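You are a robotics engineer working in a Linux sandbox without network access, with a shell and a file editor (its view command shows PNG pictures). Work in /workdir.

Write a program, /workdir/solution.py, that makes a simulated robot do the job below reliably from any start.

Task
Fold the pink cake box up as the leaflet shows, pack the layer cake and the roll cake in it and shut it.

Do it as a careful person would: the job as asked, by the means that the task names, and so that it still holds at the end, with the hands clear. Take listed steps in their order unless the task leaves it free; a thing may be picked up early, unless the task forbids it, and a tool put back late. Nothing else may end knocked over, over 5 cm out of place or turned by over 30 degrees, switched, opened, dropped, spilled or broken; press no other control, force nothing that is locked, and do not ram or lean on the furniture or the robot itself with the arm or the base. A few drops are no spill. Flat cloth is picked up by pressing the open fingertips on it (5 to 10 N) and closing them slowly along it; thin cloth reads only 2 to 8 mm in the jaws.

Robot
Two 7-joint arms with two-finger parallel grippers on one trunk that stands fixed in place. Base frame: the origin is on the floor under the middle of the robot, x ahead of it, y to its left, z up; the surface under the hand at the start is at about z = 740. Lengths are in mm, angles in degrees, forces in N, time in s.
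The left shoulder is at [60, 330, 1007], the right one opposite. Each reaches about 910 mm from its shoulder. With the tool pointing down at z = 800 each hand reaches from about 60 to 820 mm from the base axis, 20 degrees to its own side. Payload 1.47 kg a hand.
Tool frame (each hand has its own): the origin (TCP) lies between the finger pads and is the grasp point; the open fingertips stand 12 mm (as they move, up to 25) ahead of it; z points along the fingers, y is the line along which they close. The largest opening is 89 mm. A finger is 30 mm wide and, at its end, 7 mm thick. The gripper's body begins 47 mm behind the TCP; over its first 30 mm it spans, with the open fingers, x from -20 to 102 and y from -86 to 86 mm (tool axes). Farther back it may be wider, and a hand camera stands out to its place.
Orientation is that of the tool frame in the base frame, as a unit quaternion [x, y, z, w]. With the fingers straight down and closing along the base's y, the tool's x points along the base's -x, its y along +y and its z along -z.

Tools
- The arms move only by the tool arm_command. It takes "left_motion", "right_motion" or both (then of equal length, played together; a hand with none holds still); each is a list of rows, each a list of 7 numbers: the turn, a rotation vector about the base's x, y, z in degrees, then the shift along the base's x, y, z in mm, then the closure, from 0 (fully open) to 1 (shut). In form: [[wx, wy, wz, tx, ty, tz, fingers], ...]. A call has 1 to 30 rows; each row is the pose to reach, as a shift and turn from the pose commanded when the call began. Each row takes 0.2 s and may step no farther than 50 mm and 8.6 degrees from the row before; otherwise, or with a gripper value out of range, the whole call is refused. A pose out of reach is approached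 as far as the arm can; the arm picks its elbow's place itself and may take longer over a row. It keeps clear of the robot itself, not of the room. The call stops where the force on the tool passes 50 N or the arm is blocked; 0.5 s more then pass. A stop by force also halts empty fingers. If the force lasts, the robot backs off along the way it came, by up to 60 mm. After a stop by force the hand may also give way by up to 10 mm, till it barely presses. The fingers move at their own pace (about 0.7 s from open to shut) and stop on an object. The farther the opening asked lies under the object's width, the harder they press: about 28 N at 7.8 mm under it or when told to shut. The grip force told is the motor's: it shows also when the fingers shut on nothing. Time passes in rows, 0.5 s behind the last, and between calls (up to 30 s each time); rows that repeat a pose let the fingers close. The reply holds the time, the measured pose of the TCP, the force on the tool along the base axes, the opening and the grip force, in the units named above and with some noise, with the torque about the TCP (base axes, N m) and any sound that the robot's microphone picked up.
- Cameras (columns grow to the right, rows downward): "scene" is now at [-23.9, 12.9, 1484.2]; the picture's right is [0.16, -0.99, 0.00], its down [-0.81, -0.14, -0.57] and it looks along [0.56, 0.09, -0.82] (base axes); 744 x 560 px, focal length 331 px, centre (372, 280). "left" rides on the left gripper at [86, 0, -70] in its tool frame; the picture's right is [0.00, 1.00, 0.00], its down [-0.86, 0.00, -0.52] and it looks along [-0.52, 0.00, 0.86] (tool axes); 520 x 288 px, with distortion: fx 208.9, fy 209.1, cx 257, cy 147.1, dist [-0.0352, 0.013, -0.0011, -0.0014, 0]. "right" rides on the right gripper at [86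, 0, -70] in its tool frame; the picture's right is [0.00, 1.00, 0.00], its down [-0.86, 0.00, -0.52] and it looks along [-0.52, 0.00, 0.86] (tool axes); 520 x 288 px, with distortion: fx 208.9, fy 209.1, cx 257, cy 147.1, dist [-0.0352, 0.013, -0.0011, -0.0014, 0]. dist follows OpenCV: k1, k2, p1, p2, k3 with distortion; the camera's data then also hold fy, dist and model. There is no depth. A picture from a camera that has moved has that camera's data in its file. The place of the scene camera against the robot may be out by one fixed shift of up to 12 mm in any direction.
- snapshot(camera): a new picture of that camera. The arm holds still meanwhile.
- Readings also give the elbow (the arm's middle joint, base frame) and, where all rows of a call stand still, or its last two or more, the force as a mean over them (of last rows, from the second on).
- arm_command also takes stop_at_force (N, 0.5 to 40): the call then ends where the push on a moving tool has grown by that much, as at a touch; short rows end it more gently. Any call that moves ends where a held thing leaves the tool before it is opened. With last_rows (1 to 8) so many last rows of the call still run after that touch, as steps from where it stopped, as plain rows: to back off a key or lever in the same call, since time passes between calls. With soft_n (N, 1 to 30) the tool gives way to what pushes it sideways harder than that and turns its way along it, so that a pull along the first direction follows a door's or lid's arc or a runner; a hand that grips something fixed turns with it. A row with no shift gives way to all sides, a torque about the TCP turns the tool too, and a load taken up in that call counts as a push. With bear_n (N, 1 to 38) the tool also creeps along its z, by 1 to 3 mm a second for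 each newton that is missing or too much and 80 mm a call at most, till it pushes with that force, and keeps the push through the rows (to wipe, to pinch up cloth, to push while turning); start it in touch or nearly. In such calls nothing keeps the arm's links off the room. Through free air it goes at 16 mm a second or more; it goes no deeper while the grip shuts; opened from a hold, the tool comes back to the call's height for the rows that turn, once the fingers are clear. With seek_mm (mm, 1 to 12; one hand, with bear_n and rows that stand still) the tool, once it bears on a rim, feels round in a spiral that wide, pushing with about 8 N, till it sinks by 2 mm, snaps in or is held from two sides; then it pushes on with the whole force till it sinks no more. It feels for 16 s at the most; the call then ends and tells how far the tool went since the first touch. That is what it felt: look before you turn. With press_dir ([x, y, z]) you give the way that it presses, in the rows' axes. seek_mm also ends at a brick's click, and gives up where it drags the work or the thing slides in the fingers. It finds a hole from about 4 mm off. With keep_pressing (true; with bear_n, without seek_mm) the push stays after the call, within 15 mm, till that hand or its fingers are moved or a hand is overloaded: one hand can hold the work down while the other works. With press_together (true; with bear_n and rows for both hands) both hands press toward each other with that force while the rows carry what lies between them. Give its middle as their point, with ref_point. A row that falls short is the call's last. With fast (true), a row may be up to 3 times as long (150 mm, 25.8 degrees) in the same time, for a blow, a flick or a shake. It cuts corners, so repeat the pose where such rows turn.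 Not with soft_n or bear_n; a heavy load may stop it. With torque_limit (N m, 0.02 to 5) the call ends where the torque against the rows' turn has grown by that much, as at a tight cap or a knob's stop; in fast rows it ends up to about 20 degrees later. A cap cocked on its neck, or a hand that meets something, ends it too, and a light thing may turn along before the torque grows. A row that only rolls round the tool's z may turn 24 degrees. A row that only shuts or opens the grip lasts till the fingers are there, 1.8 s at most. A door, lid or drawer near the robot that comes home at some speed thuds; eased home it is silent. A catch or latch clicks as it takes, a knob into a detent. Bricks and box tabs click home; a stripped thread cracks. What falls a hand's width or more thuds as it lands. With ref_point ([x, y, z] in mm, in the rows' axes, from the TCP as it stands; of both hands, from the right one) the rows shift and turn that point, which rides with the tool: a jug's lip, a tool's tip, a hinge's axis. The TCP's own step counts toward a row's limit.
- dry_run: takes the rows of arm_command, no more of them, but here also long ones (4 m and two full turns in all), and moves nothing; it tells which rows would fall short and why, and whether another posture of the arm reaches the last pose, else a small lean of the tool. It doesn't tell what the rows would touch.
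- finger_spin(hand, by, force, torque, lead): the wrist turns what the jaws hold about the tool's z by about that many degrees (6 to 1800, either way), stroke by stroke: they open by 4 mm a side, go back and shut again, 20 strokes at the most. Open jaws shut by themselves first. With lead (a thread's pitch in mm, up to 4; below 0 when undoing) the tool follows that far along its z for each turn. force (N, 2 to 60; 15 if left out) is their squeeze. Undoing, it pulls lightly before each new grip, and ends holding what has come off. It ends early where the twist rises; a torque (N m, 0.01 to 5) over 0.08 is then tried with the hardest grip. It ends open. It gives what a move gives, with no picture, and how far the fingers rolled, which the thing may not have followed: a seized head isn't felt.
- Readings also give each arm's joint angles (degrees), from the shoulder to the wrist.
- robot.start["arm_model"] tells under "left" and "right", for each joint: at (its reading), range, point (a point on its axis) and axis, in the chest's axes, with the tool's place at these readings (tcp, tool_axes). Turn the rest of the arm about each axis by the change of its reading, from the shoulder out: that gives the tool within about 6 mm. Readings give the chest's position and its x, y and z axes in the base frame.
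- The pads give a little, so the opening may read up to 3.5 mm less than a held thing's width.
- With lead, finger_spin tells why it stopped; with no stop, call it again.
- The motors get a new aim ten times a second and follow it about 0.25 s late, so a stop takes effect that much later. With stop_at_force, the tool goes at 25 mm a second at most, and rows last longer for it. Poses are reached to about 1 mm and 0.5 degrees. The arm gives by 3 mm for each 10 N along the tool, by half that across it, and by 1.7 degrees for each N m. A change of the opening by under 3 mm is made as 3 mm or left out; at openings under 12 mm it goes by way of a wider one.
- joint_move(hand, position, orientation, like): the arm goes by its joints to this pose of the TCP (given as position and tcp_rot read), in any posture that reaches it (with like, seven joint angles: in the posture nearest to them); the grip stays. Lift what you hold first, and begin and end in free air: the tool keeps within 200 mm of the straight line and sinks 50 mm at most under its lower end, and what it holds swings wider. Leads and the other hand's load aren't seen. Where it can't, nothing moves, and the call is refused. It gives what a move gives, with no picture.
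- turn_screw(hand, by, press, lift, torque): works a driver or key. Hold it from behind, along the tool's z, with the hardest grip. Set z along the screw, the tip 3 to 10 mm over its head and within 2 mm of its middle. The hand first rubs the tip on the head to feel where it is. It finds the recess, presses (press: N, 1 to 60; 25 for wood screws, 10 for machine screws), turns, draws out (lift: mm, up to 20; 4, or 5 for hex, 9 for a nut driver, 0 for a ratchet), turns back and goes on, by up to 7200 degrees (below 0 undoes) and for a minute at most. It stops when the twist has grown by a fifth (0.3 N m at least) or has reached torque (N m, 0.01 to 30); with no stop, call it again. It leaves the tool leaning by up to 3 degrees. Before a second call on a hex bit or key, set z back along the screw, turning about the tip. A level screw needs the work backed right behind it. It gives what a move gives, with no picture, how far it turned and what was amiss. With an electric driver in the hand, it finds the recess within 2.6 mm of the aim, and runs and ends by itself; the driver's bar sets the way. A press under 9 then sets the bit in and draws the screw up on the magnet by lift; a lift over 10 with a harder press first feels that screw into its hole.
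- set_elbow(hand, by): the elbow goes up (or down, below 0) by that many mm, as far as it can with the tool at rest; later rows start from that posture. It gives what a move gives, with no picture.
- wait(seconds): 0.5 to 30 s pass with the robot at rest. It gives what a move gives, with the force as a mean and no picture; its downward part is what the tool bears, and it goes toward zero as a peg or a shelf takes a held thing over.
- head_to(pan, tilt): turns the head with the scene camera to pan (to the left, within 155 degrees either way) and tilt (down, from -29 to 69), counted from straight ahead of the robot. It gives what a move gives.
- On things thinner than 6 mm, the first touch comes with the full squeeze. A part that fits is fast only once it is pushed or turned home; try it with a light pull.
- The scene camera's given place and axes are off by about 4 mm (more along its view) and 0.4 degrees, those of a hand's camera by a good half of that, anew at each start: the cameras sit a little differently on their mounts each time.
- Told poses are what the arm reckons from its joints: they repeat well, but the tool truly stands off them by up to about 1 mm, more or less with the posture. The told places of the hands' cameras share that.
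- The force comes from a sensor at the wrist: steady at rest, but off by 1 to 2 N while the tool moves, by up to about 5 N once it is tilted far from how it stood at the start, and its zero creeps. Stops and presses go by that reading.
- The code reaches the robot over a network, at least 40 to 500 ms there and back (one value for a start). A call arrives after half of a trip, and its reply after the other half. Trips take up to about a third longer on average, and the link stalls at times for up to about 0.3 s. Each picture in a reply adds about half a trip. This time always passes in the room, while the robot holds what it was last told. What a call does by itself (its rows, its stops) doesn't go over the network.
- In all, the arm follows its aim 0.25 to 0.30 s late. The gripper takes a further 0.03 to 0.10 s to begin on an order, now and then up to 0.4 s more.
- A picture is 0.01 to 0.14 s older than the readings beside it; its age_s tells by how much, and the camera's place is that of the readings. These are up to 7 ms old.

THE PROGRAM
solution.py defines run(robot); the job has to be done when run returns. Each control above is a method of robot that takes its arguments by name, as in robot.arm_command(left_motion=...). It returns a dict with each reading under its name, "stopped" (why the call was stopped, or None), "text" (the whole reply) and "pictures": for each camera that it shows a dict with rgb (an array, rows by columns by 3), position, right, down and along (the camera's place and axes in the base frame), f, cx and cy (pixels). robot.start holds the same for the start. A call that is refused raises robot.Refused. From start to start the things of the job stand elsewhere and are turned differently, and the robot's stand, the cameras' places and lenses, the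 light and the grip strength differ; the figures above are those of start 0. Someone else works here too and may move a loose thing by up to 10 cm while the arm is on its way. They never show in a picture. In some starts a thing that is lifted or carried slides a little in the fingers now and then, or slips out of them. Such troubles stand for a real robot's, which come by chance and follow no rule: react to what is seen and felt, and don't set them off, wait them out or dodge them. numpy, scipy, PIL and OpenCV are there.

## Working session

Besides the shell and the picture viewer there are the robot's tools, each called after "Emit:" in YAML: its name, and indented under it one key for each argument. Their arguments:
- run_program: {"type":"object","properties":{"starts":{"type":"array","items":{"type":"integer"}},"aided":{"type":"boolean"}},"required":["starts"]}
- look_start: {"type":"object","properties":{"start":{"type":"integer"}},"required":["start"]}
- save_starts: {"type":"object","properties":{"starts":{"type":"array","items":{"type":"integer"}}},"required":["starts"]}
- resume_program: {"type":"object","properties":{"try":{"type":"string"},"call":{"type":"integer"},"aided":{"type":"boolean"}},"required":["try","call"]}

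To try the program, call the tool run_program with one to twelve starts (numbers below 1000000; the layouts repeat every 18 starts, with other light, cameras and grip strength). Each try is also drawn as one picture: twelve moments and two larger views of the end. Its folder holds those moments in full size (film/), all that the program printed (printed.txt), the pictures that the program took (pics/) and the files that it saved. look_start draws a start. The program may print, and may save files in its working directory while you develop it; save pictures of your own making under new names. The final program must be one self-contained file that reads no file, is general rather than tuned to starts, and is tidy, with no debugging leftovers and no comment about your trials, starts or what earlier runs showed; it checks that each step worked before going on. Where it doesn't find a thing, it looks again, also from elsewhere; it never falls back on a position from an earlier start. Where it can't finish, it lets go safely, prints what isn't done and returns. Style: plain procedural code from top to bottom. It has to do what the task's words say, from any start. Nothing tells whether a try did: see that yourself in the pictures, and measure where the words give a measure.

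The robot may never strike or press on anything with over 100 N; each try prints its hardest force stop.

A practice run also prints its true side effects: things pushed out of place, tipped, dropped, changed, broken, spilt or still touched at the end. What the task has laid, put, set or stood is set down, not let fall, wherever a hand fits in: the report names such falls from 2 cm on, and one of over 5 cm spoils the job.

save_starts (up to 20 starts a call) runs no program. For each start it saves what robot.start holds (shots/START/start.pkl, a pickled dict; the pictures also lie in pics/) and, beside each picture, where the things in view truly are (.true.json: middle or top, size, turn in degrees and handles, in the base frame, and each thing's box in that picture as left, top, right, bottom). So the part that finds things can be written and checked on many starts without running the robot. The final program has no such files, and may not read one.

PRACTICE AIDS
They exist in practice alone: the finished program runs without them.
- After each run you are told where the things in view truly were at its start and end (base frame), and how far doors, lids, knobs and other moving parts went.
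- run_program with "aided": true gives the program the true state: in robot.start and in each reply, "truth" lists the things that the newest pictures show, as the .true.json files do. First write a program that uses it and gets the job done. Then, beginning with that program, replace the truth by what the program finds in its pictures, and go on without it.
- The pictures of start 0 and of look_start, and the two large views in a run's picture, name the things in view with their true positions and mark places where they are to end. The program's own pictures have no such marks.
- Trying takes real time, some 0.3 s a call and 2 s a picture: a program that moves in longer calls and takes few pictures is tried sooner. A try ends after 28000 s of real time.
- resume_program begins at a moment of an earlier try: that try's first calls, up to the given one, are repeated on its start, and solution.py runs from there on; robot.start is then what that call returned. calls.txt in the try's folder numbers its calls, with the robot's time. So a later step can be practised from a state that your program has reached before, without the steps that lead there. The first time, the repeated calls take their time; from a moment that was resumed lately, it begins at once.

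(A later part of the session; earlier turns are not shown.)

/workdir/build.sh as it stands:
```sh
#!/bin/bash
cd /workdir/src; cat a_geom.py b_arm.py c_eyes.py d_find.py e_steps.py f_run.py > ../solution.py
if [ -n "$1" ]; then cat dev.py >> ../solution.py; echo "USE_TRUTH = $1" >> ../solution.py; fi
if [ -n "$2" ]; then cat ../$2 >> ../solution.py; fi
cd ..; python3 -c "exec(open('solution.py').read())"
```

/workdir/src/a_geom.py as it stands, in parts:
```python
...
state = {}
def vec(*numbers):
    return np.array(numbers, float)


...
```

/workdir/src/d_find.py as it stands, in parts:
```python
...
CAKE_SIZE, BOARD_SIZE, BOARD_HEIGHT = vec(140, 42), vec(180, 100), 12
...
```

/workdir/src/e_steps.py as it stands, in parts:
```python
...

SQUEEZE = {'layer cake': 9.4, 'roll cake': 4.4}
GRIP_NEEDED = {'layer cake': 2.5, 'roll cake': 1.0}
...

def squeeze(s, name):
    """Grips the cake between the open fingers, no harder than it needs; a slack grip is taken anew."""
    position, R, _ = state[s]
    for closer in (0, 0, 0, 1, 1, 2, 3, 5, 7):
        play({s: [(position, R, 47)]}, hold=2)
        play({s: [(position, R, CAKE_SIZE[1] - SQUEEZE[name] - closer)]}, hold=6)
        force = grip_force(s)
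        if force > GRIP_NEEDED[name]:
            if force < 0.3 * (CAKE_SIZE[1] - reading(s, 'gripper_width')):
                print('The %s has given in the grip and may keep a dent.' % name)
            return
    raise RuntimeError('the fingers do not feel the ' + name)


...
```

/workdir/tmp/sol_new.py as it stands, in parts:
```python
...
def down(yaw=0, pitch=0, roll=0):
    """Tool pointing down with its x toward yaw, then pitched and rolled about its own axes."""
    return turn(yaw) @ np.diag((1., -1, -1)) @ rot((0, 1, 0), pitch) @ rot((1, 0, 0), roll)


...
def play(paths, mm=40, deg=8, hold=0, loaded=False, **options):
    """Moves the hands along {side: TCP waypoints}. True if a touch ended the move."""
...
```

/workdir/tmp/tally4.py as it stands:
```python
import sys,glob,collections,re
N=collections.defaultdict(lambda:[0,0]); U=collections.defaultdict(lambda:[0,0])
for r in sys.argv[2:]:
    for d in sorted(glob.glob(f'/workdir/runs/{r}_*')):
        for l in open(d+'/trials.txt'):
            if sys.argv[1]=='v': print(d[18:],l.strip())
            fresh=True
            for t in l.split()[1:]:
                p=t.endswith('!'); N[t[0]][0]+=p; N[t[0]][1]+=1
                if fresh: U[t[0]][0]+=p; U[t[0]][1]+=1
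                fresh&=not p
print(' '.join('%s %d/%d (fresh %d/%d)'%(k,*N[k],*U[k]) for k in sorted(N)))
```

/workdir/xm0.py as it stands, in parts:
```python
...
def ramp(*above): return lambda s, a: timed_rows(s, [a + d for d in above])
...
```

```bash
cd /workdir && python3 tmp/tally4.py q 169; python3 tmp/tally4.py v 169 | cut -c1-260
```

```text
T 19/103 (fresh 4/24) V 13/103 (fresh 8/28) W 4/102 (fresh 1/26) v 0/69 (fresh 0/0)
start11 l W33:33.9/6.2 V33:33.1/1.4! v31:30.8/3.4 v30:30.8/3.5 v29:30.0/5.2 T29:30.4/4.4 W29:30.0/4.3 V29:30.0/4.9 T29:30.4/4.1 T29:29.6/5.8 V29:30.0/5.0 W29:29.2/2.4! v27:27.7/4.9 V27:28.1/3.9 T27:27.7/4.7 W27:28.1/4.1 T27:27.7/2.3! v25:25.7/4.8 W25:25.7/4.5 
start11 r W33:33.9/6.0 V33:33.1/1.7! v31:32.0/1.2 v29:29.6/4.2 v28:29.2/4.2 v27:28.1/2.5 v25:26.1/1.9 v23:24.6/6.2 T23:24.6/4.5 W23:24.6/4.8 T23:24.2/3.2!
start12 l W33:34.3/6.0 V33:33.7/1.6! v31:31.4/2.7 v29:30.0/5.1 T29:30.0/4.3 T29:30.0/4.2 V29:29.7/4.7 W29:30.0/4.3 T29:29.7/5.4 V29:30.0/4.8 W29:30.0/4.7 W29:29.7/5.5 T29:29.0/3.3 V29:29.7/2.9 T28:28.1/3.0! v26:26.7/5.3 W26:26.7/6.0 V26:27.1/5.0 W26:26.7/5.8 V
start12 r W33:34.3/5.4 T33:33.3/2.3! v31:31.7/4.6 V31:31.7/4.2 V31:31.7/4.5 W31:31.4/1.9! v29:29.0/2.9 v27:28.1/5.0 T27:26.7/3.7 V27:27.7/2.9 W26:26.7/4.0 T26:25.7/5.7 V26:26.7/4.2 T26:26.4/2.7! v24:24.4/3.6 v23:23.8/4.7 W23:23.8/3.4 T22:22.8/3.8 W22:22.4/4.3 
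start217 l V33:34.8/5.2 T33:33.1/2.7! v31:31.9/4.5 v30:31.6/5.1 W30:31.3/5.3 V30:31.3/5.8 T30:31.3/5.7 W30:31.3/5.8 T30:31.3/5.5 V30:31.3/5.9 W30:31.3/5.5 W30:31.3/5.4 T30:29.9/2.9! v28:29.3/3.6 v27:28.1/5.7 V27:28.1/5.7 W27:28.4/5.1 T27:28.4/5.0 V27:28.1/5.7 
start217 r W33:34.5/5.4 V33:34.5/5.1 T33:33.1/1.9! v31:31.6/3.6 v30:31.3/2.1 v28:29.3/5.0 T28:29.6/4.8 W28:29.6/4.3 V28:29.6/4.8 T28:28.7/3.8 V28:28.7/3.4 W27:28.4/4.5 V27:28.4/4.7 T27:28.4/4.2 W27:28.1/5.3 T27:28.4/4.5 V27:27.5/2.8! v25:26.7/4.2 v24:25.5/6.7 
start355 l V33:34.3/6.0 W33:34.8/5.8 T33:34.8/5.5 T33:34.3/6.2 W33:34.3/6.5 V33:34.3/5.8 T33:34.3/5.7 W33:34.3/5.6 V33:34.3/5.2 W33:34.3/5.5 V33:34.3/5.5 T33:34.3/6.1 T33:34.1/6.0 W33:34.3/5.3 V33:34.3/5.6 W33:34.3/5.5 V33:34.3/5.5 T33:34.1/5.6 T33:34.1/6.0 W3
start355 r V33:34.3/5.6 W33:34.3/5.4 T33:34.3/5.9 V33:34.3/5.7 T33:34.1/5.8 W33:34.3/5.4 V33:34.3/5.4 W33:34.1/6.0 T33:34.8/4.9 T33:33.1/2.4! v31:31.7/4.1 v30:31.2/4.5 v29:30.5/6.1 W29:30.5/6.4 V29:30.7/5.8 V29:30.7/5.4 T29:30.7/5.6 W29:30.5/6.2 W29:30.5/6.2 T
start357 l T33:34.4/6.7 V33:33.5/0.9! v31:31.6/1.5 v29:29.4/2.8 v27:27.6/2.6 v25:26.0/5.2 W25:26.0/5.3 V25:26.0/5.2 T25:26.0/5.9 W25:26.4/4.2 V25:26.0/5.4 W25:26.0/5.5 T25:26.0/5.8 V25:26.0/5.5 T25:26.0/5.9 W25:26.7/4.2 V25:26.0/5.5 W25:26.0/5.4 T25:26.0/6.0 V
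start357 r W33:34.4/5.7 V33:33.5/1.7! v31:31.3/3.6 v30:30.7/4.2 v29:30.4/5.5 T29:30.1/5.7 V29:30.4/5.3 T29:30.1/6.0 W29:30.1/6.4 W29:30.4/5.6 V29:30.4/5.5 T29:29.4/2.2! v27:27.6/4.4 v26:27.6/5.0 T26:26.4/2.3! v24:24.8/4.5 v23:24.5/5.6 V23:24.5/6.1 W23:24.5/5.7
start4 l W33:34.0/6.3 T33:34.7/4.8 V33:34.3/5.5 T33:34.0/5.8 W33:34.3/4.8 V33:34.0/5.4 T33:34.3/6.2 W33:34.3/5.5 V33:32.6/1.2! v31:31.6/2.1 v29:29.6/4.5 v28:29.2/5.5 W28:28.9/6.2 T28:29.6/5.0 V28:29.2/5.4 V28:28.9/3.6 T28:28.6/1.9! v26:26.9/4.1 v25:25.8/4.9 W2
start4 r W33:34.3/5.5 T33:34.3/5.9 V33:34.3/5.4 T33:34.3/5.7 V33:34.3/5.6 W33:34.0/1.2! v31:31.3/1.9 v29:29.6/2.2 v27:27.5/4.1 v26:27.2/5.3 V26:27.2/5.4 T26:26.9/6.2 W26:27.2/5.4 W26:27.2/6.1 V26:27.2/5.3 T26:26.9/5.9 V26:27.2/5.5 W26:27.5/4.9 T26:27.2/5.9 V26
start6 l V33:34.3/5.8 T33:34.3/4.0 W33:33.7/4.7 W33:32.3/4.1 V33:33.7/2.8! v31:32.0/4.9 T31:30.9/7.3 W31:31.6/5.7 V31:31.3/1.9! v29:29.6/1.3 v27:27.2/3.8 v26:26.9/5.0 T26:27.2/4.5 V26:26.9/5.2 W26:25.8/1.7! v24:24.5/3.8 v23:24.1/5.4 T23:23.1/1.9!
start6 r V33:33.3/3.2! v31:31.3/1.8 v29:29.9/1.0 v27:27.2/3.5 v26:26.9/4.6 v25:26.5/3.8 v24:25.5/4.8 T24:24.5/1.8! v22:22.4/2.6
T 19/103 (fresh 4/24) V 13/103 (fresh 8/28) W 4/102 (fresh 1/26) v 0/69 (fresh 0/0)
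```

```bash
cd /workdir
cat > tmp/ways170.py <<'EOF'
WAYS = dict(W=ramp(4, 3, 2, 1, 0.2, 0.1, 0, -0.1, -0.2, -0.3), X=ramp(4, 3, 2, 1, 0, 0, 0, 0, 0, 0), Y=ramp(5, 4, 3, 2, 1, 0, 0, 0))
ROUNDS = 10
EOF
cat xm0.py tmp/ways170.py > xm2.py && ./build.sh False xm2.py && tail -2 solution.py; grep -n "timed_rows" -A4 xj0.py | head -12; grep -n "timed_rows" -A4 xi0.py | head -8
```

```text
WAYS = dict(W=ramp(4, 3, 2, 1, 0.2, 0.1, 0, -0.1, -0.2, -0.3), X=ramp(4, 3, 2, 1, 0, 0, 0, 0, 0, 0), Y=ramp(5, 4, 3, 2, 1, 0, 0, 0))
ROUNDS = 10
37:def ramp(*depths): return lambda s, w0: timed_rows(s, [w0 - d for d in depths] + [w0 - depths[-1]] * 2)
38:def timed_rows(s, openings):
39-    """The other hand's motion paces the rows."""
40-    t = state['reading']['time_s']; n = len(openings)
41-    r = _call('arm_command', **{HAND[s] + '_motion': [[0, 0, 0, 0, 0, 0, 1 - o / 89] for o in openings],
42-                                HAND[-s] + '_motion': [[0, 0, 0, 0, 0, 6 * ((n - i + 1) % 2), 1] for i in range(n)]})
40:def ramp(*depths): return lambda s, w0: timed_rows(s, [w0 - d for d in depths] + [w0 - depths[-1]] * 2)
41:def timed_rows(s, openings):
42-    """The other hand's motion paces the rows."""
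43-    t = state['reading']['time_s']; n = len(openings)
44-    r = _call('arm_command', **{HAND[s] + '_motion': [[0, 0, 0, 0, 0, 0, 1 - o / 89] for o in openings],
45-                                HAND[-s] + '_motion': [[0, 0, 0, 0, 0, 6 * ((n - i + 1) % 2), 1] for i in range(n)]})
```

Emit:
run_program:
  starts: [4,6,11,12,217,357]
  aided: true

```text
start 4: the program ran to its end; ended at 1118 s after 721 calls; force stops 0; side effects: layer cake broken; roll cake broken; picture: runs/170_start4/film.png
truly, at the start (base frame, mm): pink cake box middle [562.0, -28.0, 741.0], turned -108.0 degrees; layer cake middle [671.0, 388.0, 769.0], turned -150.0 degrees; pink cake box inside top [566.0, -29.0, 742.0], turned -108.0 degrees; roll cake middle [711.0, -298.0, 769.0], turned -155.0 degrees; pink cake box left front ear middle [513.0, 116.0, 741.0], turned to -0.0 degrees (shut 90.0, open 0.0); pink cake box front wall middle [474.0, 1.0, 741.0], turned to 0.0 degrees (shut 90.0, open 0.0); pink cake box left outer wall middle [601.0, 91.0, 741.0], turned to 0.0 degrees (shut 90.0, open 0.0); pink cake box left wall top middle [610.0, 121.0, 741.0], turned to 0.0 degrees (shut 90.0, open 0.0); pink cake box left inner wall middle [620.0, 150.0, 741.0], turned to 0.0 degrees (shut 90.0, open 0.0); pink cake box right front ear middle [438.0, -115.0, 741.0], turned to -0.0 degrees (shut 90.0, open 0.0); pink cake box left back ear middle [686.0, 60.0, 741.0], turned to 0.0 degrees (shut 90.0, open 0.0); pink cake box back wall middle [650.0, -57.0, 741.0], turned to -0.0 degrees (shut 90.0, open 0.0); pink cake box right outer wall middle [523.0, -147.0, 741.0], turned to 0.0 degrees (shut 90.0, open 0.0); pink cake box right wall top middle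 [513.0, -176.0, 741.0], turned to 0.0 degrees (shut 90.0, open 0.0); black work board middle [671.0, 388.0, 746.0], turned -150.0 degrees
truly, at the end (base frame, mm): pink cake box right front ear middle [438.0, -115.0, 741.0], turned to -0.0 degrees (shut 90.0, open 0.0)
truly, parts that move: pink cake box left front ear turns from 90 (shut) to 0 (open) degrees: -0 at the start, -0 to -0 on the way, -0 at the end; pink cake box front wall turns from 90 (shut) to 0 (open) degrees: 0 at the start, 0 to 0 on the way, 0 at the end; pink cake box left outer wall turns from 90 (shut) to 0 (open) degrees: 0 at the start, 0 to 0 on the way, 0 at the end; pink cake box left wall top turns from 90 (shut) to 0 (open) degrees: 0 at the start, 0 to 0 on the way, 0 at the end; pink cake box left inner wall turns from 90 (shut) to 0 (open) degrees: 0 at the start, 0 to 0 on the way, 0 at the end; pink cake box right front ear turns from 90 (shut) to 0 (open) degrees: -0 at the start, -0 to -0 on the way, -0 at the end; pink cake box left back ear turns from 90 (shut) to 0 (open) degrees: 0 at the start, 0 to 0 on the way, 0 at the end; pink cake box back wall turns from 90 (shut) to 0 (open) degrees: -0 at the start, -0 to -0 on the way, -0 at the end
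The box is folded, packed and shut.

start 6: the program ran to its end; ended at 877 s after 578 calls; force stops 0; side effects: layer cake broken; roll cake broken; picture: runs/170_start6/film.png
truly, at the start (base frame, mm): pink cake box middle [547.0, 90.0, 741.0], turned -106.0 degrees; layer cake middle [638.0, 435.0, 769.0], turned -50.0 degrees; pink cake box inside top [550.0, 88.0, 742.0], turned -106.0 degrees; roll cake middle [618.0, -220.0, 769.0], turned -93.0 degrees; pink cake box right inner wall middle [495.0, -90.0, 741.0], turned to 0.0 degrees (shut 90.0, open 0.0); pink cake box right wall top middle [503.0, -61.0, 741.0], turned to 0.0 degrees (shut 90.0, open 0.0); pink cake box left front ear middle [493.0, 232.0, 741.0], turned to -0.0 degrees (shut 90.0, open 0.0); pink cake box right outer wall middle [512.0, -31.0, 741.0], turned to 0.0 degrees (shut 90.0, open 0.0); pink cake box right front ear middle [425.0, -2.0, 741.0], turned to -0.0 degrees (shut 90.0, open 0.0); pink cake box left inner wall middle [598.0, 269.0, 741.0], turned to 0.0 degrees (shut 90.0, open 0.0); pink cake box left wall top middle [590.0, 240.0, 741.0], turned to 0.0 degrees (shut 90.0, open 0.0); pink cake box left outer wall middle [581.0, 210.0, 741.0], turned to 0.0 degrees (shut 90.0, open 0.0); red work board middle [618.0, -220.0, 746.0], turned -93.0 degrees; pink cake box right back ear middle [600.0, -53.0, 741.0], turned to 0.0 degrees (shut 90.0, open 0.0); black work board middle [638.0, 435.0, 746.0], turned -50.0 degrees; pink cake box front wall middle [458.0, 115.0, 741.0], turned to 0.0 degrees (shut 90.0, open 0.0)
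truly, at the end (base frame, mm): 
truly, parts that move: pink cake box right inner wall turns from 90 (shut) to 0 (open) degrees: 0 at the start, 0 to 0 on the way, 0 at the end; pink cake box right wall top turns from 90 (shut) to 0 (open) degrees: 0 at the start, 0 to 0 on the way, 0 at the end; pink cake box left front ear turns from 90 (shut) to 0 (open) degrees: -0 at the start, -0 to -0 on the way, -0 at the end; pink cake box right outer wall turns from 90 (shut) to 0 (open) degrees: 0 at the start, 0 to 0 on the way, 0 at the end; pink cake box right front ear turns from 90 (shut) to 0 (open) degrees: -0 at the start, -0 to -0 on the way, -0 at the end; pink cake box left inner wall turns from 90 (shut) to 0 (open) degrees: 0 at the start, 0 to 0 on the way, 0 at the end; pink cake box left wall top turns from 90 (shut) to 0 (open) degrees: 0 at the start, 0 to 0 on the way, 0 at the end; pink cake box left outer wall turns from 90 (shut) to 0 (open) degrees: 0 at the start, 0 to 0 on the way, 0 at the end
The box is folded, packed and shut.

start 11: the program ran to its end; ended at 998 s after 798 calls; force stops 0; side effects: layer cake broken; roll cake broken; picture: runs/170_start11/film.png
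truly, at the start (base frame, mm): pink cake box middle [448.0, -61.0, 741.0], turned -58.0 degrees; layer cake middle [550.0, 293.0, 769.0], turned 99.0 degrees; pink cake box inside top [451.0, -59.0, 742.0], turned -58.0 degrees; roll cake middle [561.0, -373.0, 769.0], turned 14.0 degrees; pink cake box left back ear middle [461.0, 91.0, 741.0], turned to 0.0 degrees (shut 90.0, open 0.0); pink cake box left lid wing middle [548.0, 131.0, 741.0], turned to 0.0 degrees (shut 90.0, open 0.0); pink cake box left outer wall middle [382.0, 45.0, 741.0], turned to 0.0 degrees (shut 90.0, open 0.0); pink cake box right front ear middle [435.0, -212.0, 741.0], turned to -0.0 degrees (shut 90.0, open 0.0); pink cake box left wall top middle [365.0, 72.0, 741.0], turned to 0.0 degrees (shut 90.0, open 0.0); pink cake box back wall middle [526.0, -12.0, 741.0], turned to -0.0 degrees (shut 90.0, open 0.0); pink cake box left inner wall middle [349.0, 98.0, 741.0], turned to 0.0 degrees (shut 90.0, open 0.0); pink cake box lid middle [604.0, 37.0, 741.0], turned to 0.0 degrees (shut 90.0, open 0.0); pink cake box right inner wall middle [547.0, -219.0, 741.0], turned to 0.0 degrees (shut 90.0, open 0.0); pink cake box right wall top middle [530.0, -193.0, 741.0], turned to 0.0 degrees (shut 90.0, open 0.0); pink cake box right outer wall middle [514.0, -167.0, 741.0], turned to 0.0 degrees (shut 90.0, open 0.0); red work board middle [561.0, -373.0, 746.0], turned 14.0 degrees
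truly, at the end (base frame, mm): pink cake box middle [448.0, -61.0, 741.0], turned -58.0 degrees; pink cake box right front ear middle [435.0, -212.0, 741.0], turned to -0.0 degrees (shut 90.0, open 0.0); pink cake box front wall middle [369.0, -109.0, 741.0], turned to 0.0 degrees (shut 90.0, open 0.0); pink cake box left inner wall middle [349.0, 98.0, 741.0], turned to 0.0 degrees (shut 90.0, open 0.0)
truly, parts that move: pink cake box left back ear turns from 90 (shut) to 0 (open) degrees: 0 at the start, 0 to 0 on the way, 0 at the end; pink cake box left lid wing turns from 90 (shut) to 0 (open) degrees: 0 at the start, 0 to 0 on the way, 0 at the end; pink cake box left outer wall turns from 90 (shut) to 0 (open) degrees: 0 at the start, 0 to 0 on the way, 0 at the end; pink cake box right front ear turns from 90 (shut) to 0 (open) degrees: -0 at the start, -0 to -0 on the way, -0 at the end; pink cake box left wall top turns from 90 (shut) to 0 (open) degrees: 0 at the start, 0 to 0 on the way, 0 at the end; pink cake box back wall turns from 90 (shut) to 0 (open) degrees: -0 at the start, -0 to -0 on the way, -0 at the end; pink cake box left inner wall turns from 90 (shut) to 0 (open) degrees: 0 at the start, 0 to 0 on the way, 0 at the end; pink cake box lid turns from 90 (shut) to 0 (open) degrees: 0 at the start, 0 to 0 on the way, 0 at the end
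The box is folded, packed and shut.

start 12: the program ran to its end; ended at 1009 s after 754 calls; force stops 0; side effects: layer cake broken; roll cake broken; picture: runs/170_start12/film.png
truly, at the start (base frame, mm): pink cake box middle [494.0, 118.0, 741.0], turned -109.0 degrees; layer cake middle [633.0, 423.0, 769.0], turned -23.0 degrees; pink cake box inside top [498.0, 117.0, 742.0], turned -109.0 degrees; roll cake middle [572.0, -272.0, 769.0], turned -15.0 degrees; pink cake box right inner wall middle [434.0, -59.0, 741.0], turned to 0.0 degrees (shut 90.0, open 0.0); pink cake box left front ear middle [446.0, 262.0, 741.0], turned to -0.0 degrees (shut 90.0, open 0.0); pink cake box right wall top middle [444.0, -30.0, 741.0], turned to 0.0 degrees (shut 90.0, open 0.0); pink cake box right outer wall middle [454.0, 0.0, 741.0], turned to 0.0 degrees (shut 90.0, open 0.0); pink cake box left inner wall middle [554.0, 295.0, 741.0], turned to 0.0 degrees (shut 90.0, open 0.0); pink cake box left wall top middle [544.0, 266.0, 741.0], turned to 0.0 degrees (shut 90.0, open 0.0); pink cake box right back ear middle [542.0, -26.0, 741.0], turned to 0.0 degrees (shut 90.0, open 0.0); pink cake box left outer wall middle [534.0, 237.0, 741.0], turned to 0.0 degrees (shut 90.0, open 0.0); red work board middle [572.0, -272.0, 746.0], turned -15.0 degrees; pink cake box right front ear middle [369.0, 32.0, 741.0], turned to -0.0 degrees (shut 90.0, open 0.0); pink cake box front wall middle [407.0, 147.0, 741.0], turned to 0.0 degrees (shut 90.0, open 0.0); pink cake box right lid wing middle [636.0, -45.0, 741.0], turned to 0.0 degrees (shut 90.0, open 0.0)
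truly, at the end (base frame, mm): pink cake box middle [494.0, 118.0, 741.0], turned -109.0 degrees; pink cake box left front ear middle [446.0, 262.0, 741.0], turned to -0.0 degrees (shut 90.0, open 0.0); pink cake box front wall middle [407.0, 147.0, 741.0], turned to 0.0 degrees (shut 90.0, open 0.0)
truly, parts that move: pink cake box right inner wall turns from 90 (shut) to 0 (open) degrees: 0 at the start, 0 to 0 on the way, 0 at the end; pink cake box left front ear turns from 90 (shut) to 0 (open) degrees: -0 at the start, -0 to -0 on the way, -0 at the end; pink cake box right wall top turns from 90 (shut) to 0 (open) degrees: 0 at the start, 0 to 0 on the way, 0 at the end; pink cake box right outer wall turns from 90 (shut) to 0 (open) degrees: 0 at the start, 0 to 0 on the way, 0 at the end; pink cake box left inner wall turns from 90 (shut) to 0 (open) degrees: 0 at the start, 0 to 0 on the way, 0 at the end; pink cake box left wall top turns from 90 (shut) to 0 (open) degrees: 0 at the start, 0 to 0 on the way, 0 at the end; pink cake box right back ear turns from 90 (shut) to 0 (open) degrees: 0 at the start, 0 to 0 on the way, 0 at the end; pink cake box left outer wall turns from 90 (shut) to 0 (open) degrees: 0 at the start, 0 to 0 on the way, 0 at the end
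The box is folded, packed and shut.

start 217: the program ran to its end; ended at 846 s after 677 calls; force stops 0; side effects: none; picture: runs/170_start217/film.png
truly, at the start (base frame, mm): pink cake box middle [550.0, -13.0, 741.0], turned -92.0 degrees; layer cake middle [731.0, 365.0, 769.0], turned -19.0 degrees; pink cake box inside top [554.0, -13.0, 742.0], turned -92.0 degrees; roll cake middle [679.0, -310.0, 769.0], turned -159.0 degrees; pink cake box right front ear middle [454.0, -131.0, 741.0], turned to -0.0 degrees (shut 90.0, open 0.0); pink cake box right inner wall middle [542.0, -200.0, 741.0], turned to 0.0 degrees (shut 90.0, open 0.0); pink cake box right wall top middle [544.0, -169.0, 741.0], turned to 0.0 degrees (shut 90.0, open 0.0); pink cake box right outer wall middle [545.0, -138.0, 741.0], turned to 0.0 degrees (shut 90.0, open 0.0); pink cake box front wall middle [458.0, -9.0, 741.0], turned to 0.0 degrees (shut 90.0, open 0.0); pink cake box right back ear middle [636.0, -138.0, 741.0], turned to 0.0 degrees (shut 90.0, open 0.0); red work board middle [679.0, -310.0, 746.0], turned -159.0 degrees
truly, at the end (base frame, mm): 
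truly, parts that move: pink cake box right front ear turns from 90 (shut) to 0 (open) degrees: -0 at the start, -0 to -0 on the way, -0 at the end; pink cake box right inner wall turns from 90 (shut) to 0 (open) degrees: 0 at the start, 0 to 0 on the way, 0 at the end; pink cake box right wall top turns from 90 (shut) to 0 (open) degrees: 0 at the start, 0 to 0 on the way, 0 at the end; pink cake box right outer wall turns from 90 (shut) to 0 (open) degrees: 0 at the start, 0 to 0 on the way, 0 at the end; pink cake box front wall turns from 90 (shut) to 0 (open) degrees: 0 at the start, 0 to 0 on the way, 0 at the end; pink cake box right back ear turns from 90 (shut) to 0 (open) degrees: 0 at the start, 0 to 0 on the way, 0 at the end; pink cake box left front ear turns from 90 (shut) to 0 (open) degrees: -0 at the start, -0 to -0 on the way, -0 at the end; pink cake box left inner wall turns from 90 (shut) to 0 (open) degrees: 0 at the start, 0 to 0 on the way, 0 at the end
The box is folded, packed and shut.

start 357: the program ran to its end; ended at 924 s after 699 calls; force stops 0; side effects: layer cake broken; roll cake broken; picture: runs/170_start357/film.png
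truly, at the start (base frame, mm): pink cake box middle [395.0, -30.0, 741.0], turned -79.0 degrees; layer cake middle [528.0, 333.0, 769.0], turned 39.0 degrees; pink cake box inside top [399.0, -29.0, 742.0], turned -79.0 degrees; roll cake middle [599.0, -320.0, 769.0], turned 43.0 degrees; pink cake box right outer wall middle [420.0, -152.0, 741.0], turned to 0.0 degrees (shut 90.0, open 0.0); pink cake box right wall top middle [426.0, -183.0, 741.0], turned to 0.0 degrees (shut 90.0, open 0.0); pink cake box left back ear middle [460.0, 108.0, 741.0], turned to 0.0 degrees (shut 90.0, open 0.0); black work board middle [528.0, 333.0, 746.0], turned 39.0 degrees; pink cake box right inner wall middle [432.0, -213.0, 741.0], turned to 0.0 degrees (shut 90.0, open 0.0); pink cake box left lid wing middle [556.0, 114.0, 741.0], turned to 0.0 degrees (shut 90.0, open 0.0); pink cake box right back ear middle [508.0, -131.0, 741.0], turned to 0.0 degrees (shut 90.0, open 0.0); pink cake box left inner wall middle [358.0, 154.0, 741.0], turned to 0.0 degrees (shut 90.0, open 0.0); pink cake box right front ear middle [330.0, -167.0, 741.0], turned to -0.0 degrees (shut 90.0, open 0.0); pink cake box left wall top middle [364.0, 123.0, 741.0], turned to 0.0 degrees (shut 90.0, open 0.0); pink cake box left outer wall middle [370.0, 93.0, 741.0], turned to 0.0 degrees (shut 90.0, open 0.0); pink cake box back wall middle [486.0, -11.0, 741.0], turned to -0.0 degrees (shut 90.0, open 0.0)
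truly, at the end (base frame, mm): pink cake box middle [395.0, -30.0, 741.0], turned -79.0 degrees; pink cake box right inner wall middle [432.0, -213.0, 741.0], turned to 0.0 degrees (shut 90.0, open 0.0); pink cake box right front ear middle [330.0, -167.0, 741.0], turned to -0.0 degrees (shut 90.0, open 0.0); pink cake box right wall top middle [426.0, -183.0, 741.0], turned to 0.0 degrees (shut 90.0, open 0.0); pink cake box left inner wall middle [358.0, 154.0, 741.0], turned to 0.0 degrees (shut 90.0, open 0.0); pink cake box right outer wall middle [420.0, -152.0, 741.0], turned to 0.0 degrees (shut 90.0, open 0.0); pink cake box left wall top middle [364.0, 123.0, 741.0], turned to 0.0 degrees (shut 90.0, open 0.0); pink cake box left outer wall middle [370.0, 93.0, 741.0], turned to 0.0 degrees (shut 90.0, open 0.0)
truly, parts that move: pink cake box right outer wall turns from 90 (shut) to 0 (open) degrees: 0 at the start, 0 to 0 on the way, 0 at the end; pink cake box right wall top turns from 90 (shut) to 0 (open) degrees: 0 at the start, 0 to 0 on the way, 0 at the end; pink cake box left back ear turns from 90 (shut) to 0 (open) degrees: 0 at the start, 0 to 0 on the way, 0 at the end; pink cake box right inner wall turns from 90 (shut) to 0 (open) degrees: 0 at the start, 0 to 0 on the way, 0 at the end; pink cake box left lid wing turns from 90 (shut) to 0 (open) degrees: 0 at the start, 0 to 0 on the way, 0 at the end; pink cake box right back ear turns from 90 (shut) to 0 (open) degrees: 0 at the start, 0 to 0 on the way, 0 at the end; pink cake box left inner wall turns from 90 (shut) to 0 (open) degrees: 0 at the start, 0 to 0 on the way, 0 at the end; pink cake box right front ear turns from 90 (shut) to 0 (open) degrees: -0 at the start, -0 to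 -0 on the way, -0 at the end
The box is folded, packed and shut.
```

```bash
cd /workdir && python3 tmp/tally4.py q 170; python3 tmp/tally4.py v 170 | cut -c1-200
```

```text
W 4/110 (fresh 0/35) X 7/110 (fresh 3/35) Y 12/111 (fresh 7/38) v 0/44 (fresh 0/0)
start11 l W33:33.9/5.8 X33:34.3/6.0 Y33:33.9/5.7 Y33:33.5/2.4! v31:31.6/4.8 X31:32.0/4.2 W31:32.0/4.0 W31:30.8/1.8! v29:29.6/2.9 v27:27.7/3.5 v26:26.9/5.2 X26:26.9/5.2 Y26:26.9/4.9 X26:26.9/4.8 Y26:26
start11 r X33:34.3/5.5 W33:34.3/6.2 Y33:34.3/4.3 Y33:34.3/4.5 X33:33.1/2.7! v31:31.6/4.3 v30:31.2/5.1 W30:31.2/5.3 X30:31.6/4.8 Y30:30.8/5.8 W30:31.2/5.2 W30:30.8/6.0 X30:31.2/5.3 Y30:31.2/4.8 X30:31.
start12 l W33:34.3/6.0 X33:34.3/6.4 Y33:34.0/3.6! v31:32.0/6.7 X31:32.0/6.0 W31:32.3/5.4 Y31:31.7/3.1! v29:30.0/5.1 X29:30.4/5.2 W29:30.0/6.0 Y29:30.0/5.7 X29:30.4/5.0 Y29:30.4/5.1 W29:30.4/5.3 X29:30
start12 r Y33:33.7/1.4! v31:30.7/3.5 v30:30.4/4.2 v29:30.0/5.4 W29:30.4/4.8 X29:30.4/4.3 W29:30.0/5.0 X29:30.0/4.9 Y29:30.0/5.5 Y29:30.0/5.0 X29:30.4/4.5 W29:30.0/4.9 Y29:29.0/2.4! v27:27.7/2.2 v25:26
start217 l Y33:34.5/6.0 W33:34.5/6.0 X33:34.5/6.2 W33:34.5/5.3 Y33:34.5/5.8 X33:34.5/5.0 W33:33.9/5.5 Y33:33.9/5.6 X33:34.5/5.0 Y33:34.5/5.0 X33:34.5/4.8 W33:34.5/4.7 X33:34.5/5.1 W33:33.9/4.0 Y33:33.
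start217 r W33:34.5/5.3 Y33:34.5/5.6 X33:34.8/5.3 W33:34.5/5.8 Y33:34.5/5.6 X33:34.8/5.2 W33:34.5/5.7 Y33:34.5/5.4 X33:34.8/5.4 Y33:34.8/5.2 X33:34.5/5.3 W33:34.5/5.6 Y33:34.5/5.3 X33:34.8/4.9 W33:34.
start357 l X33:34.4/6.0 Y33:34.1/4.5 W33:33.5/5.4 W33:34.1/4.7 Y33:34.1/4.8 X33:34.1/4.9 X33:34.4/4.3 W33:34.4/4.4 Y33:34.1/4.6 X33:33.5/0.8! v31:31.6/2.7 v29:30.1/4.3 v28:28.8/1.9 v26:26.7/5.3 W26:26
start357 r W33:34.1/6.4 X33:34.4/5.2 Y33:33.5/2.8! v31:31.9/5.0 Y31:31.9/5.0 X31:31.9/5.1 W31:31.9/4.6 X31:30.4/2.7! v29:29.4/2.1 v27:28.5/3.6 v26:27.3/5.3 W26:27.3/5.4 Y26:27.3/5.7 X26:27.3/5.4 Y26:2
start4 l W33:34.0/5.7 Y33:32.6/0.5! v31:30.9/2.5 v29:29.6/4.4 v28:29.2/5.2 X28:29.2/5.1 X28:29.2/5.1 W28:29.2/4.9 Y28:29.2/5.0 X28:29.6/4.3 Y28:29.2/5.0 W28:28.9/5.8 X28:29.2/5.1 W28:29.2/4.8 Y28:29.2
start4 r Y33:34.3/5.7 W33:34.3/5.9 X33:34.3/5.8 X33:34.3/5.8 Y33:34.3/5.5 W33:34.0/6.3 W33:34.3/5.8 Y33:34.3/5.7 X33:34.3/5.6 W33:34.3/5.3 Y33:33.7/2.6! v31:32.0/5.3 X31:32.0/5.7 W31:32.3/4.5 X31:32.6
start6 l W33:34.0/5.8 Y33:33.7/3.0! v31:31.3/1.4 v29:29.9/3.3 v27:27.9/5.8 X27:27.9/5.8 X27:27.9/6.1 Y27:27.9/5.5 W27:28.6/5.6 X27:28.6/5.9 W27:27.9/5.8 Y27:28.6/5.4 Y27:28.6/5.6 X27:27.9/6.4 W27:27.9
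start6 r X33:34.3/6.1 W33:33.7/5.6 Y33:34.0/5.6 X33:34.0/4.9 Y33:34.0/4.8 W33:33.7/6.1 X33:33.3/1.2! v31:31.6/0.9 v29:28.9/2.6 v27:27.9/4.2 v26:26.5/1.2 v24:23.5/3.0 v22:22.8/4.9 Y22:22.8/5.0 W22:22.8
W 4/110 (fresh 0/35) X 7/110 (fresh 3/35) Y 12/111 (fresh 7/38) v 0/44 (fresh 0/0)
```

```bash
cd /workdir
cat src/dev.py; grep -n "CAKE_SIZE\b.*=" src/a_geom.py; ls runs | tail -3; grep -h -i "grip\|squeeze" runs/153_*/printed.txt | head -30
```

```text
# ---- practice overlay
import json, pickle, builtins, time
np.set_printoptions(precision=1, suppress=True, linewidth=200)
LOG = []
def print(*a, **k):
    text = ' '.join(map(str, a))
    open('dev.txt', 'a').write(text + '\n')
    if LOUD or text.startswith(('Trouble', 'Not', 'The', 'FAIL', 'done')): builtins.print(text[:170])
LOUD = False
NAMES = {'front wall': 'front', 'back wall': 'back', 'lid': 'lid', 'tuck flap': 'tuck'}
for _s in ('left', 'right'):
    NAMES.update({_s + ' ' + a: _s + ' ' + b for a, b in (('front ear', 'front ear'), ('back ear', 'back ear'), ('lid wing', 'wing'), ('outer wall', 'outer'), ('wall top', 'top'), ('inner wall', 'inner'))})
TRUE = {'folds': {}}
def short(k): return ''.join(w[0] for w in k.split()).upper() if ' ' in k else k
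_call = call
TIGHT = {}
def call(control, **a):
    r = _call(control, **a)
    for s, h in HAND.items():
        q = vec(*r[h + '_joint angles']); m = np.minimum(q - JOINT_RANGE[0], JOINT_RANGE[1] - q)
        if m.min() < TIGHT.get(s, (99,))[0]: TIGHT[s] = (m.min(), int(m.argmin()) + 1, q.round().astype(int).tolist())
    if r.get('stopped') and 'as much as' not in r['stopped']: print('   [stop]', state['task'], r['stopped'][:110])
    if 'short' in r['text']: print('   [short]', state['task'], control, [re.findall(r'[^\n]*short[^\n]*', r['text'])[0][:230]], [np.round(r[h + '_position']).tolist() for h in HAND.values() if h + '_motion' in a])
    return r
class Spy:
    def __init__(self, robot): self.robot = robot
    def __getattr__(self, k): return getattr(self.robot, k)
    def snapshot(self, **a):
        r = self.robot.snapshot(**a)
        t = r.get('truth') or []
        t = t.get('things', t) if isinstance(t, dict) else t
        T = {x['name'].replace('pink cake box ', ''): x for x in t}
        TRUE['folds'] = {NAMES[k]: v['now'] for k, v in T.items() if k in NAMES}
        if 'pink cake box' in T:
            b = T['pink cake box']; TRUE['pose'] = vec(*b['centre'][:2], (b['yaw'] + 270) % 360 - 180); TRUE['tilt'] = b['tilt']
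        for k in CAKE_HEIGHT:
            if k in T: TRUE[k] = vec(*T[k]['centre'][:2], T[k]['foot_top_z'][0], T[k]['yaw'])
        LOG.append(pickle.loads(pickle.dumps(dict(task=state['task'], camera=a['camera'], true=TRUE, time=state['reading']['time_s'], state={k: v for k, v in state.items() if k not in ('robot', 'reading')}))))
        pickle.dump(LOG, open('log.pkl', 'wb'))
        return r
_run = run
def run(robot): _run(Spy(robot))
_look = look
def look(expected=(), **k):
    _look(expected, **k)
    LOG[-1]['expected'] = dict(expected); LOG[-1]['after'] = dict(pose=state['pose'].copy(), folds=dict(state['folds'])); pickle.dump(LOG, open('log.pkl', 'wb'))
    if 'pose' in TRUE:
        print('%4d' % state['reading']['time_s'], state['task'][:18], TRUE['pose'], 'err', state['pose'] - TRUE['pose'], ' '.join('%s=%.0f/%.0f' % (short(n), TRUE['folds'].get(n, np.nan), state['folds'][n]) for n in dict(expected)))
        if USE_TRUTH and 'edge' in state: state['pose'] = TRUE['pose'].copy(); state['folds'].update({**dict(expected), **TRUE['folds']})
    else: print('%4d' % state['reading']['time_s'], state['task'][:18], state['pose'], ' '.join('%s=%.0f' % (short(n), state['folds'][n]) for n in dict(expected)))
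_survey = survey
def survey():
    _survey(); print('     survey', state['pose'] - TRUE.get('pose', 0), 'edge %.1f' % state['edge'], 'corr', state['correction'])
_cake_in = cake_in
def cake_in(view, name, *a):
    p = _cake_in(view, name, *a)
    if name in TRUE:
        e = None if p is None else p - TRUE[name]
        if e is not None: e[3] = (e[3] + 90) % 180 - 90
        print('     ', LOG[-1]['camera'], name[:5], TRUE[name], 'err', e)
    return p
_ears = ears_folded
def ears_folded(s):
    ok = _ears(s); print('      front ear by hand %.0f' % state['folds'][HAND[s] + ' front ear']); return ok

_gf = grip_force
def grip_force(s):
    f = _gf(s); print('        F %.1f at %.1f/%.1f' % (f, reading(s, 'gripper_width'), state[s][2])); return f
_grasp = grasp
def grasp(s, name, place):
    f = reading(s, 'gripper_force'); _grasp(s, name, place); print('      grip %.1f at %.1f/%.1f tips %.1f (shut %.0f)' % (reading(s, 'gripper_force'), reading(s, 'gripper_width'), state[s][2], tips_height(s), f))

def resume(robot, run_name, time_s, openings=(0, 0)):
    L = pickle.load(open('/workdir/runs/%s/log.pkl' % run_name, 'rb'))
    l = [l for l in L if l['time'] <= time_s + 0.5][-1]
    state.clear(); state.update(l['state']); state.update(robot=Spy(robot), reading=robot.start)
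    for s, o in zip(HAND, openings): state[s] = (*measured(s), o)
def trace(pictures=()):
    global call
    inner = call
    def call(control, **a):
        r = inner(control, **a); out = '%5.1f %s' % (r['time_s'], control[:3])
        for s, h in HAND.items():
            p, R = measured(s); B = turn(state['pose'][2]); w = r[h + '_gripper_width']
            tip = (p + R[:, 2] * tip_ahead(w) - (*state['pose'][:2], TABLE)) @ B
            if h + '_motion' in a or control != 'arm_command':
                e = ''
                if h + '_motion' in a:
                    m = a[h + '_motion'][-1]; e = 'e%s r%.1f' % ((p - state[s][0] - m[3:6]).round(1), np.degrees(np.linalg.norm(rotation_between(Rotation.from_rotvec(np.radians(m[:3])).as_matrix() @ state[s][1], R))))
                out += ' | %s %s w%.1f %s q%s' % (h[0], tip.round(), w, e, np.round(r[h + '_joint angles']).astype(int).tolist())
            out += ' F%s%s' % (h[0], np.round(r[h + '_force']).astype(int).tolist())
        t = r.get('truth') or []; t = t.get('things', t) if isinstance(t, dict) else t
        print(out, ' '.join('%s=%.0f' % (short(NAMES[x['name'][14:]]), x['now']) for x in t if x['name'][14:] in NAMES and NAMES[x['name'][14:]] in pictures))
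        return r
def angles(names=None):
    t = state['reading'].get('truth') or []; t = t.get('things', t) if isinstance(t, dict) else t
    d = {NAMES[x['name'][14:]]: x['now'] for x in t if x['name'][14:] in NAMES}
    b = [x for x in t if x['name'] == 'pink cake box']
    return ' '.join('%s=%.1f' % (short(k), d[k]) for k in sorted(d) if names is None or k in names) + (' box%s t%s' % (b[0]['centre'], b[0]['tilt']) if b else '')
def step(s, pose, names=None, **k):
    path(s, [pose], **k); p, R = measured(s)
    print(np.round(pose[0][1:]), 'o%.0f/%.1f' % (pose[2] if len(pose) > 2 else 0, reading(s, 'gripper_width')), 'e', (p - state[s][0])[1:], 'F', np.round(reading(s, 'force')), angles(names))

def say(w, s=1, names=None):
    print('      ', w, 'w %.1f' % reading(s, 'gripper_width'), np.round(reading(s, 'force')), angles(names or [HAND[s] + k for k in (' top', ' inner', ' back ear', ' front ear', ' outer')] + ['front']))
_ls = lid_shut
def lid_shut():
    ok = _ls(); t = LOG[-2]['true']['folds']; print('   side view: lid %.1f' % state['folds']['lid'], ok, 'true', t.get('lid'), t.get('tuck'), t.get('front')); return ok

_resync = resync
def resync(s):
    import sys
    if sys._getframe(1).f_code.co_name == 'park': print('          drift', HAND[s], measured(s)[0] - state[s][0])
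    _resync(s)
_park = park
def park(*sides):
    _park(*sides)
    for s in sides:
        q = vec(*reading(s, 'joint angles')); d = q - posture(s, *measured(s)); t = TIGHT.pop(s, (99,))
        if np.abs(d).max() > 30 or t[0] < 12: print('          post', HAND[s], q.round().astype(int).tolist(), 'off %.0f' % np.abs(d).max(), 'tight %.0f j%d %s' % t if t[0] < 12 else '')
_roll = roll_inner_wall
def roll_inner_wall(s):
    ok = _roll(s); print('      firm', ok, angles([HAND[s] + k for k in (' top', ' inner', ' outer')])); return ok
_tuck_in = tuck_in
def tuck_in(s):
    global play
    inner = play
    def play(paths, **k):
        r = inner(paths, **k)
        if k.get('mm') in (3, 4): print('      tuck', np.round(reading(s, 'force')), angles(['lid', 'tuck', 'front']))
        return r
    try: _tuck_in(s)
    finally: play = inner
_dev_run = run
def run(robot):
    _dev_run(robot)
    print('done', *('%s %s' % (n[:5], np.r_[(TRUE[n][:2] - TRUE['pose'][:2]) @ turn(TRUE['pose'][2])[:2, :2], (TRUE[n][3] - TRUE['pose'][2]) % 180 - 90]) for n in CAKE_HEIGHT if n in TRUE))
    stand_aside(); call('head_to', pan=150, tilt=-20); photograph('scene'); photograph('left'); photograph('right')
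170_start357
170_start4
170_start6
```

```bash
cd /workdir && python3 - <<'EOF'
p='src/e_steps.py'
t=open(p).read()
t=t.replace("""SQUEEZE = {'layer cake': 9.4, 'roll cake': 4.4}""","""SQUEEZE = {'layer cake': 9, 'roll cake': 4.4}""")
t=t.replace('''def squeeze(s, name):
''','''def ease_shut(s, opening):
    """Closes the jaws in one unbroken stroke that slows down. The other hand bobs, as rows keep time only in motion."""
    stroke = opening + vec(4, 3, 2, 1, 0.2, 0.1, 0, -0.1, -0.2, -0.3)
    play({s: [(*state[s][:2], step) for step in stroke],
          -s: [(state[-s][0] + (0, 0, up), *state[-s][1:]) for up in np.resize((6, 0), len(stroke))]})


def squeeze(s, name):
''')
t=t.replace("""    position, R, _ = state[s]
    for closer in (0, 0, 0, 1, 1, 2, 3, 5, 7):
        play({s: [(position, R, 47)]}, hold=2)
        play({s: [(position, R, CAKE_SIZE[1] - SQUEEZE[name] - closer)]}, hold=6)
""","""    for closer in (0, 0, 0, 1, 1, 2, 3, 5, 7):
        play({s: [(*state[s][:2], 47)]}, hold=2)
        ease_shut(s, CAKE_SIZE[1] - SQUEEZE[name] - closer)
""")
open(p,'w').write(t)
EOF
grep -n "CAKE_SIZE" src/a_geom.py; ./build.sh False && grep -h "  F \| grip " runs/153_*/dev.txt | awk '{printf "%s; ", $0} END {print ""}' | tr -s ' ' | cut -c1-2500
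```

```text
 F 5.8 at 34.4/32.6; grip 5.5 at 34.4/32.6 tips 16.8 (shut 20); F 6.0 at 34.4/32.6; F 1.9 at 38.0/37.6; grip 1.9 at 38.0/37.6 tips 22.2 (shut 17); F 1.4 at 38.0/37.6; F 6.7 at 34.0/32.6; grip 6.7 at 34.0/32.6 tips 16.6 (shut 22); F 6.5 at 34.0/32.6; F 2.0 at 38.0/37.6; grip 1.8 at 38.0/37.6 tips 22.3 (shut 23); F 1.6 at 37.6/37.6; F 4.9 at 34.8/32.6; grip 4.8 at 34.8/32.6 tips 17.2 (shut 17); F 5.0 at 34.8/32.6; F 1.6 at 38.0/37.6; grip 1.3 at 38.0/37.6 tips 21.7 (shut 17); F 1.7 at 38.0/37.6; F 5.9 at 34.4/32.6; grip 5.9 at 34.4/32.6 tips 17.3 (shut 23); F 6.0 at 34.4/32.6; F 1.9 at 38.0/37.6; grip 1.9 at 38.0/37.6 tips 22.1 (shut 23); F 1.7 at 37.6/37.6; F 6.9 at 34.1/32.6; grip 7.0 at 34.1/32.6 tips 17.3 (shut 22); F 6.5 at 34.1/32.6; F 1.7 at 37.9/37.6; grip 1.7 at 37.9/37.6 tips 22.4 (shut 23); F 1.8 at 37.9/37.6; F 5.9 at 34.4/32.6; grip 5.9 at 34.4/32.6 tips 16.6 (shut 22); F 5.4 at 34.4/32.6; F 1.7 at 37.2/37.6; grip 2.1 at 37.2/37.6 tips 22.2 (shut 20); F 1.5 at 37.2/37.6; F 6.0 at 34.4/32.6; grip 5.7 at 34.4/32.6 tips 17.3 (shut 21); F 5.3 at 34.4/32.6; F 1.4 at 38.0/37.6; grip 1.2 at 38.0/37.6 tips 22.1 (shut 17); F 1.6 at 38.0/37.6; F 6.0 at 34.0/32.6; grip 6.0 at 34.0/32.6 tips 17.3 (shut 15); F 4.8 at 34.4/32.6; F 1.7 at 37.9/37.6; grip 1.3 at 37.9/37.6 tips 21.8 (shut 16); F 1.6 at 37.9/37.6; F 5.9 at 34.3/32.6; grip 6.2 at 34.3/32.6 tips 16.8 (shut 21); F 5.8 at 34.3/32.6; F 1.9 at 38.1/37.6; grip 2.2 at 38.1/37.6 tips 21.9 (shut 17); F 1.8 at 38.1/37.6; F 5.0 at 35.4/32.6; grip 4.9 at 35.4/32.6 tips 17.7 (shut 15); F 4.5 at 35.4/32.6; F 1.3 at 38.4/37.6; grip 1.1 at 38.4/37.6 tips 22.5 (shut 14); F 1.0 at 38.4/37.6; F 6.1 at 34.6/32.6; grip 6.1 at 34.6/32.6 tips 17.2 (shut 23); F 6.1 at 34.6/32.6; F 1.7 at 38.1/37.6; grip 1.5 at 38.1/37.6 tips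 22.3 (shut 23); F 1.4 at 38.1/37.6; F 6.5 at 34.8/32.6; grip 6.3 at 34.8/32.6 tips 17.5 (shut 22); F 5.8 at 34.4/32.6; F 1.6 at 38.0/37.6; grip 1.9 at 38.0/37.6 tips 22.0 (shut 23); F 1.7 at 38.0/37.6; 
```

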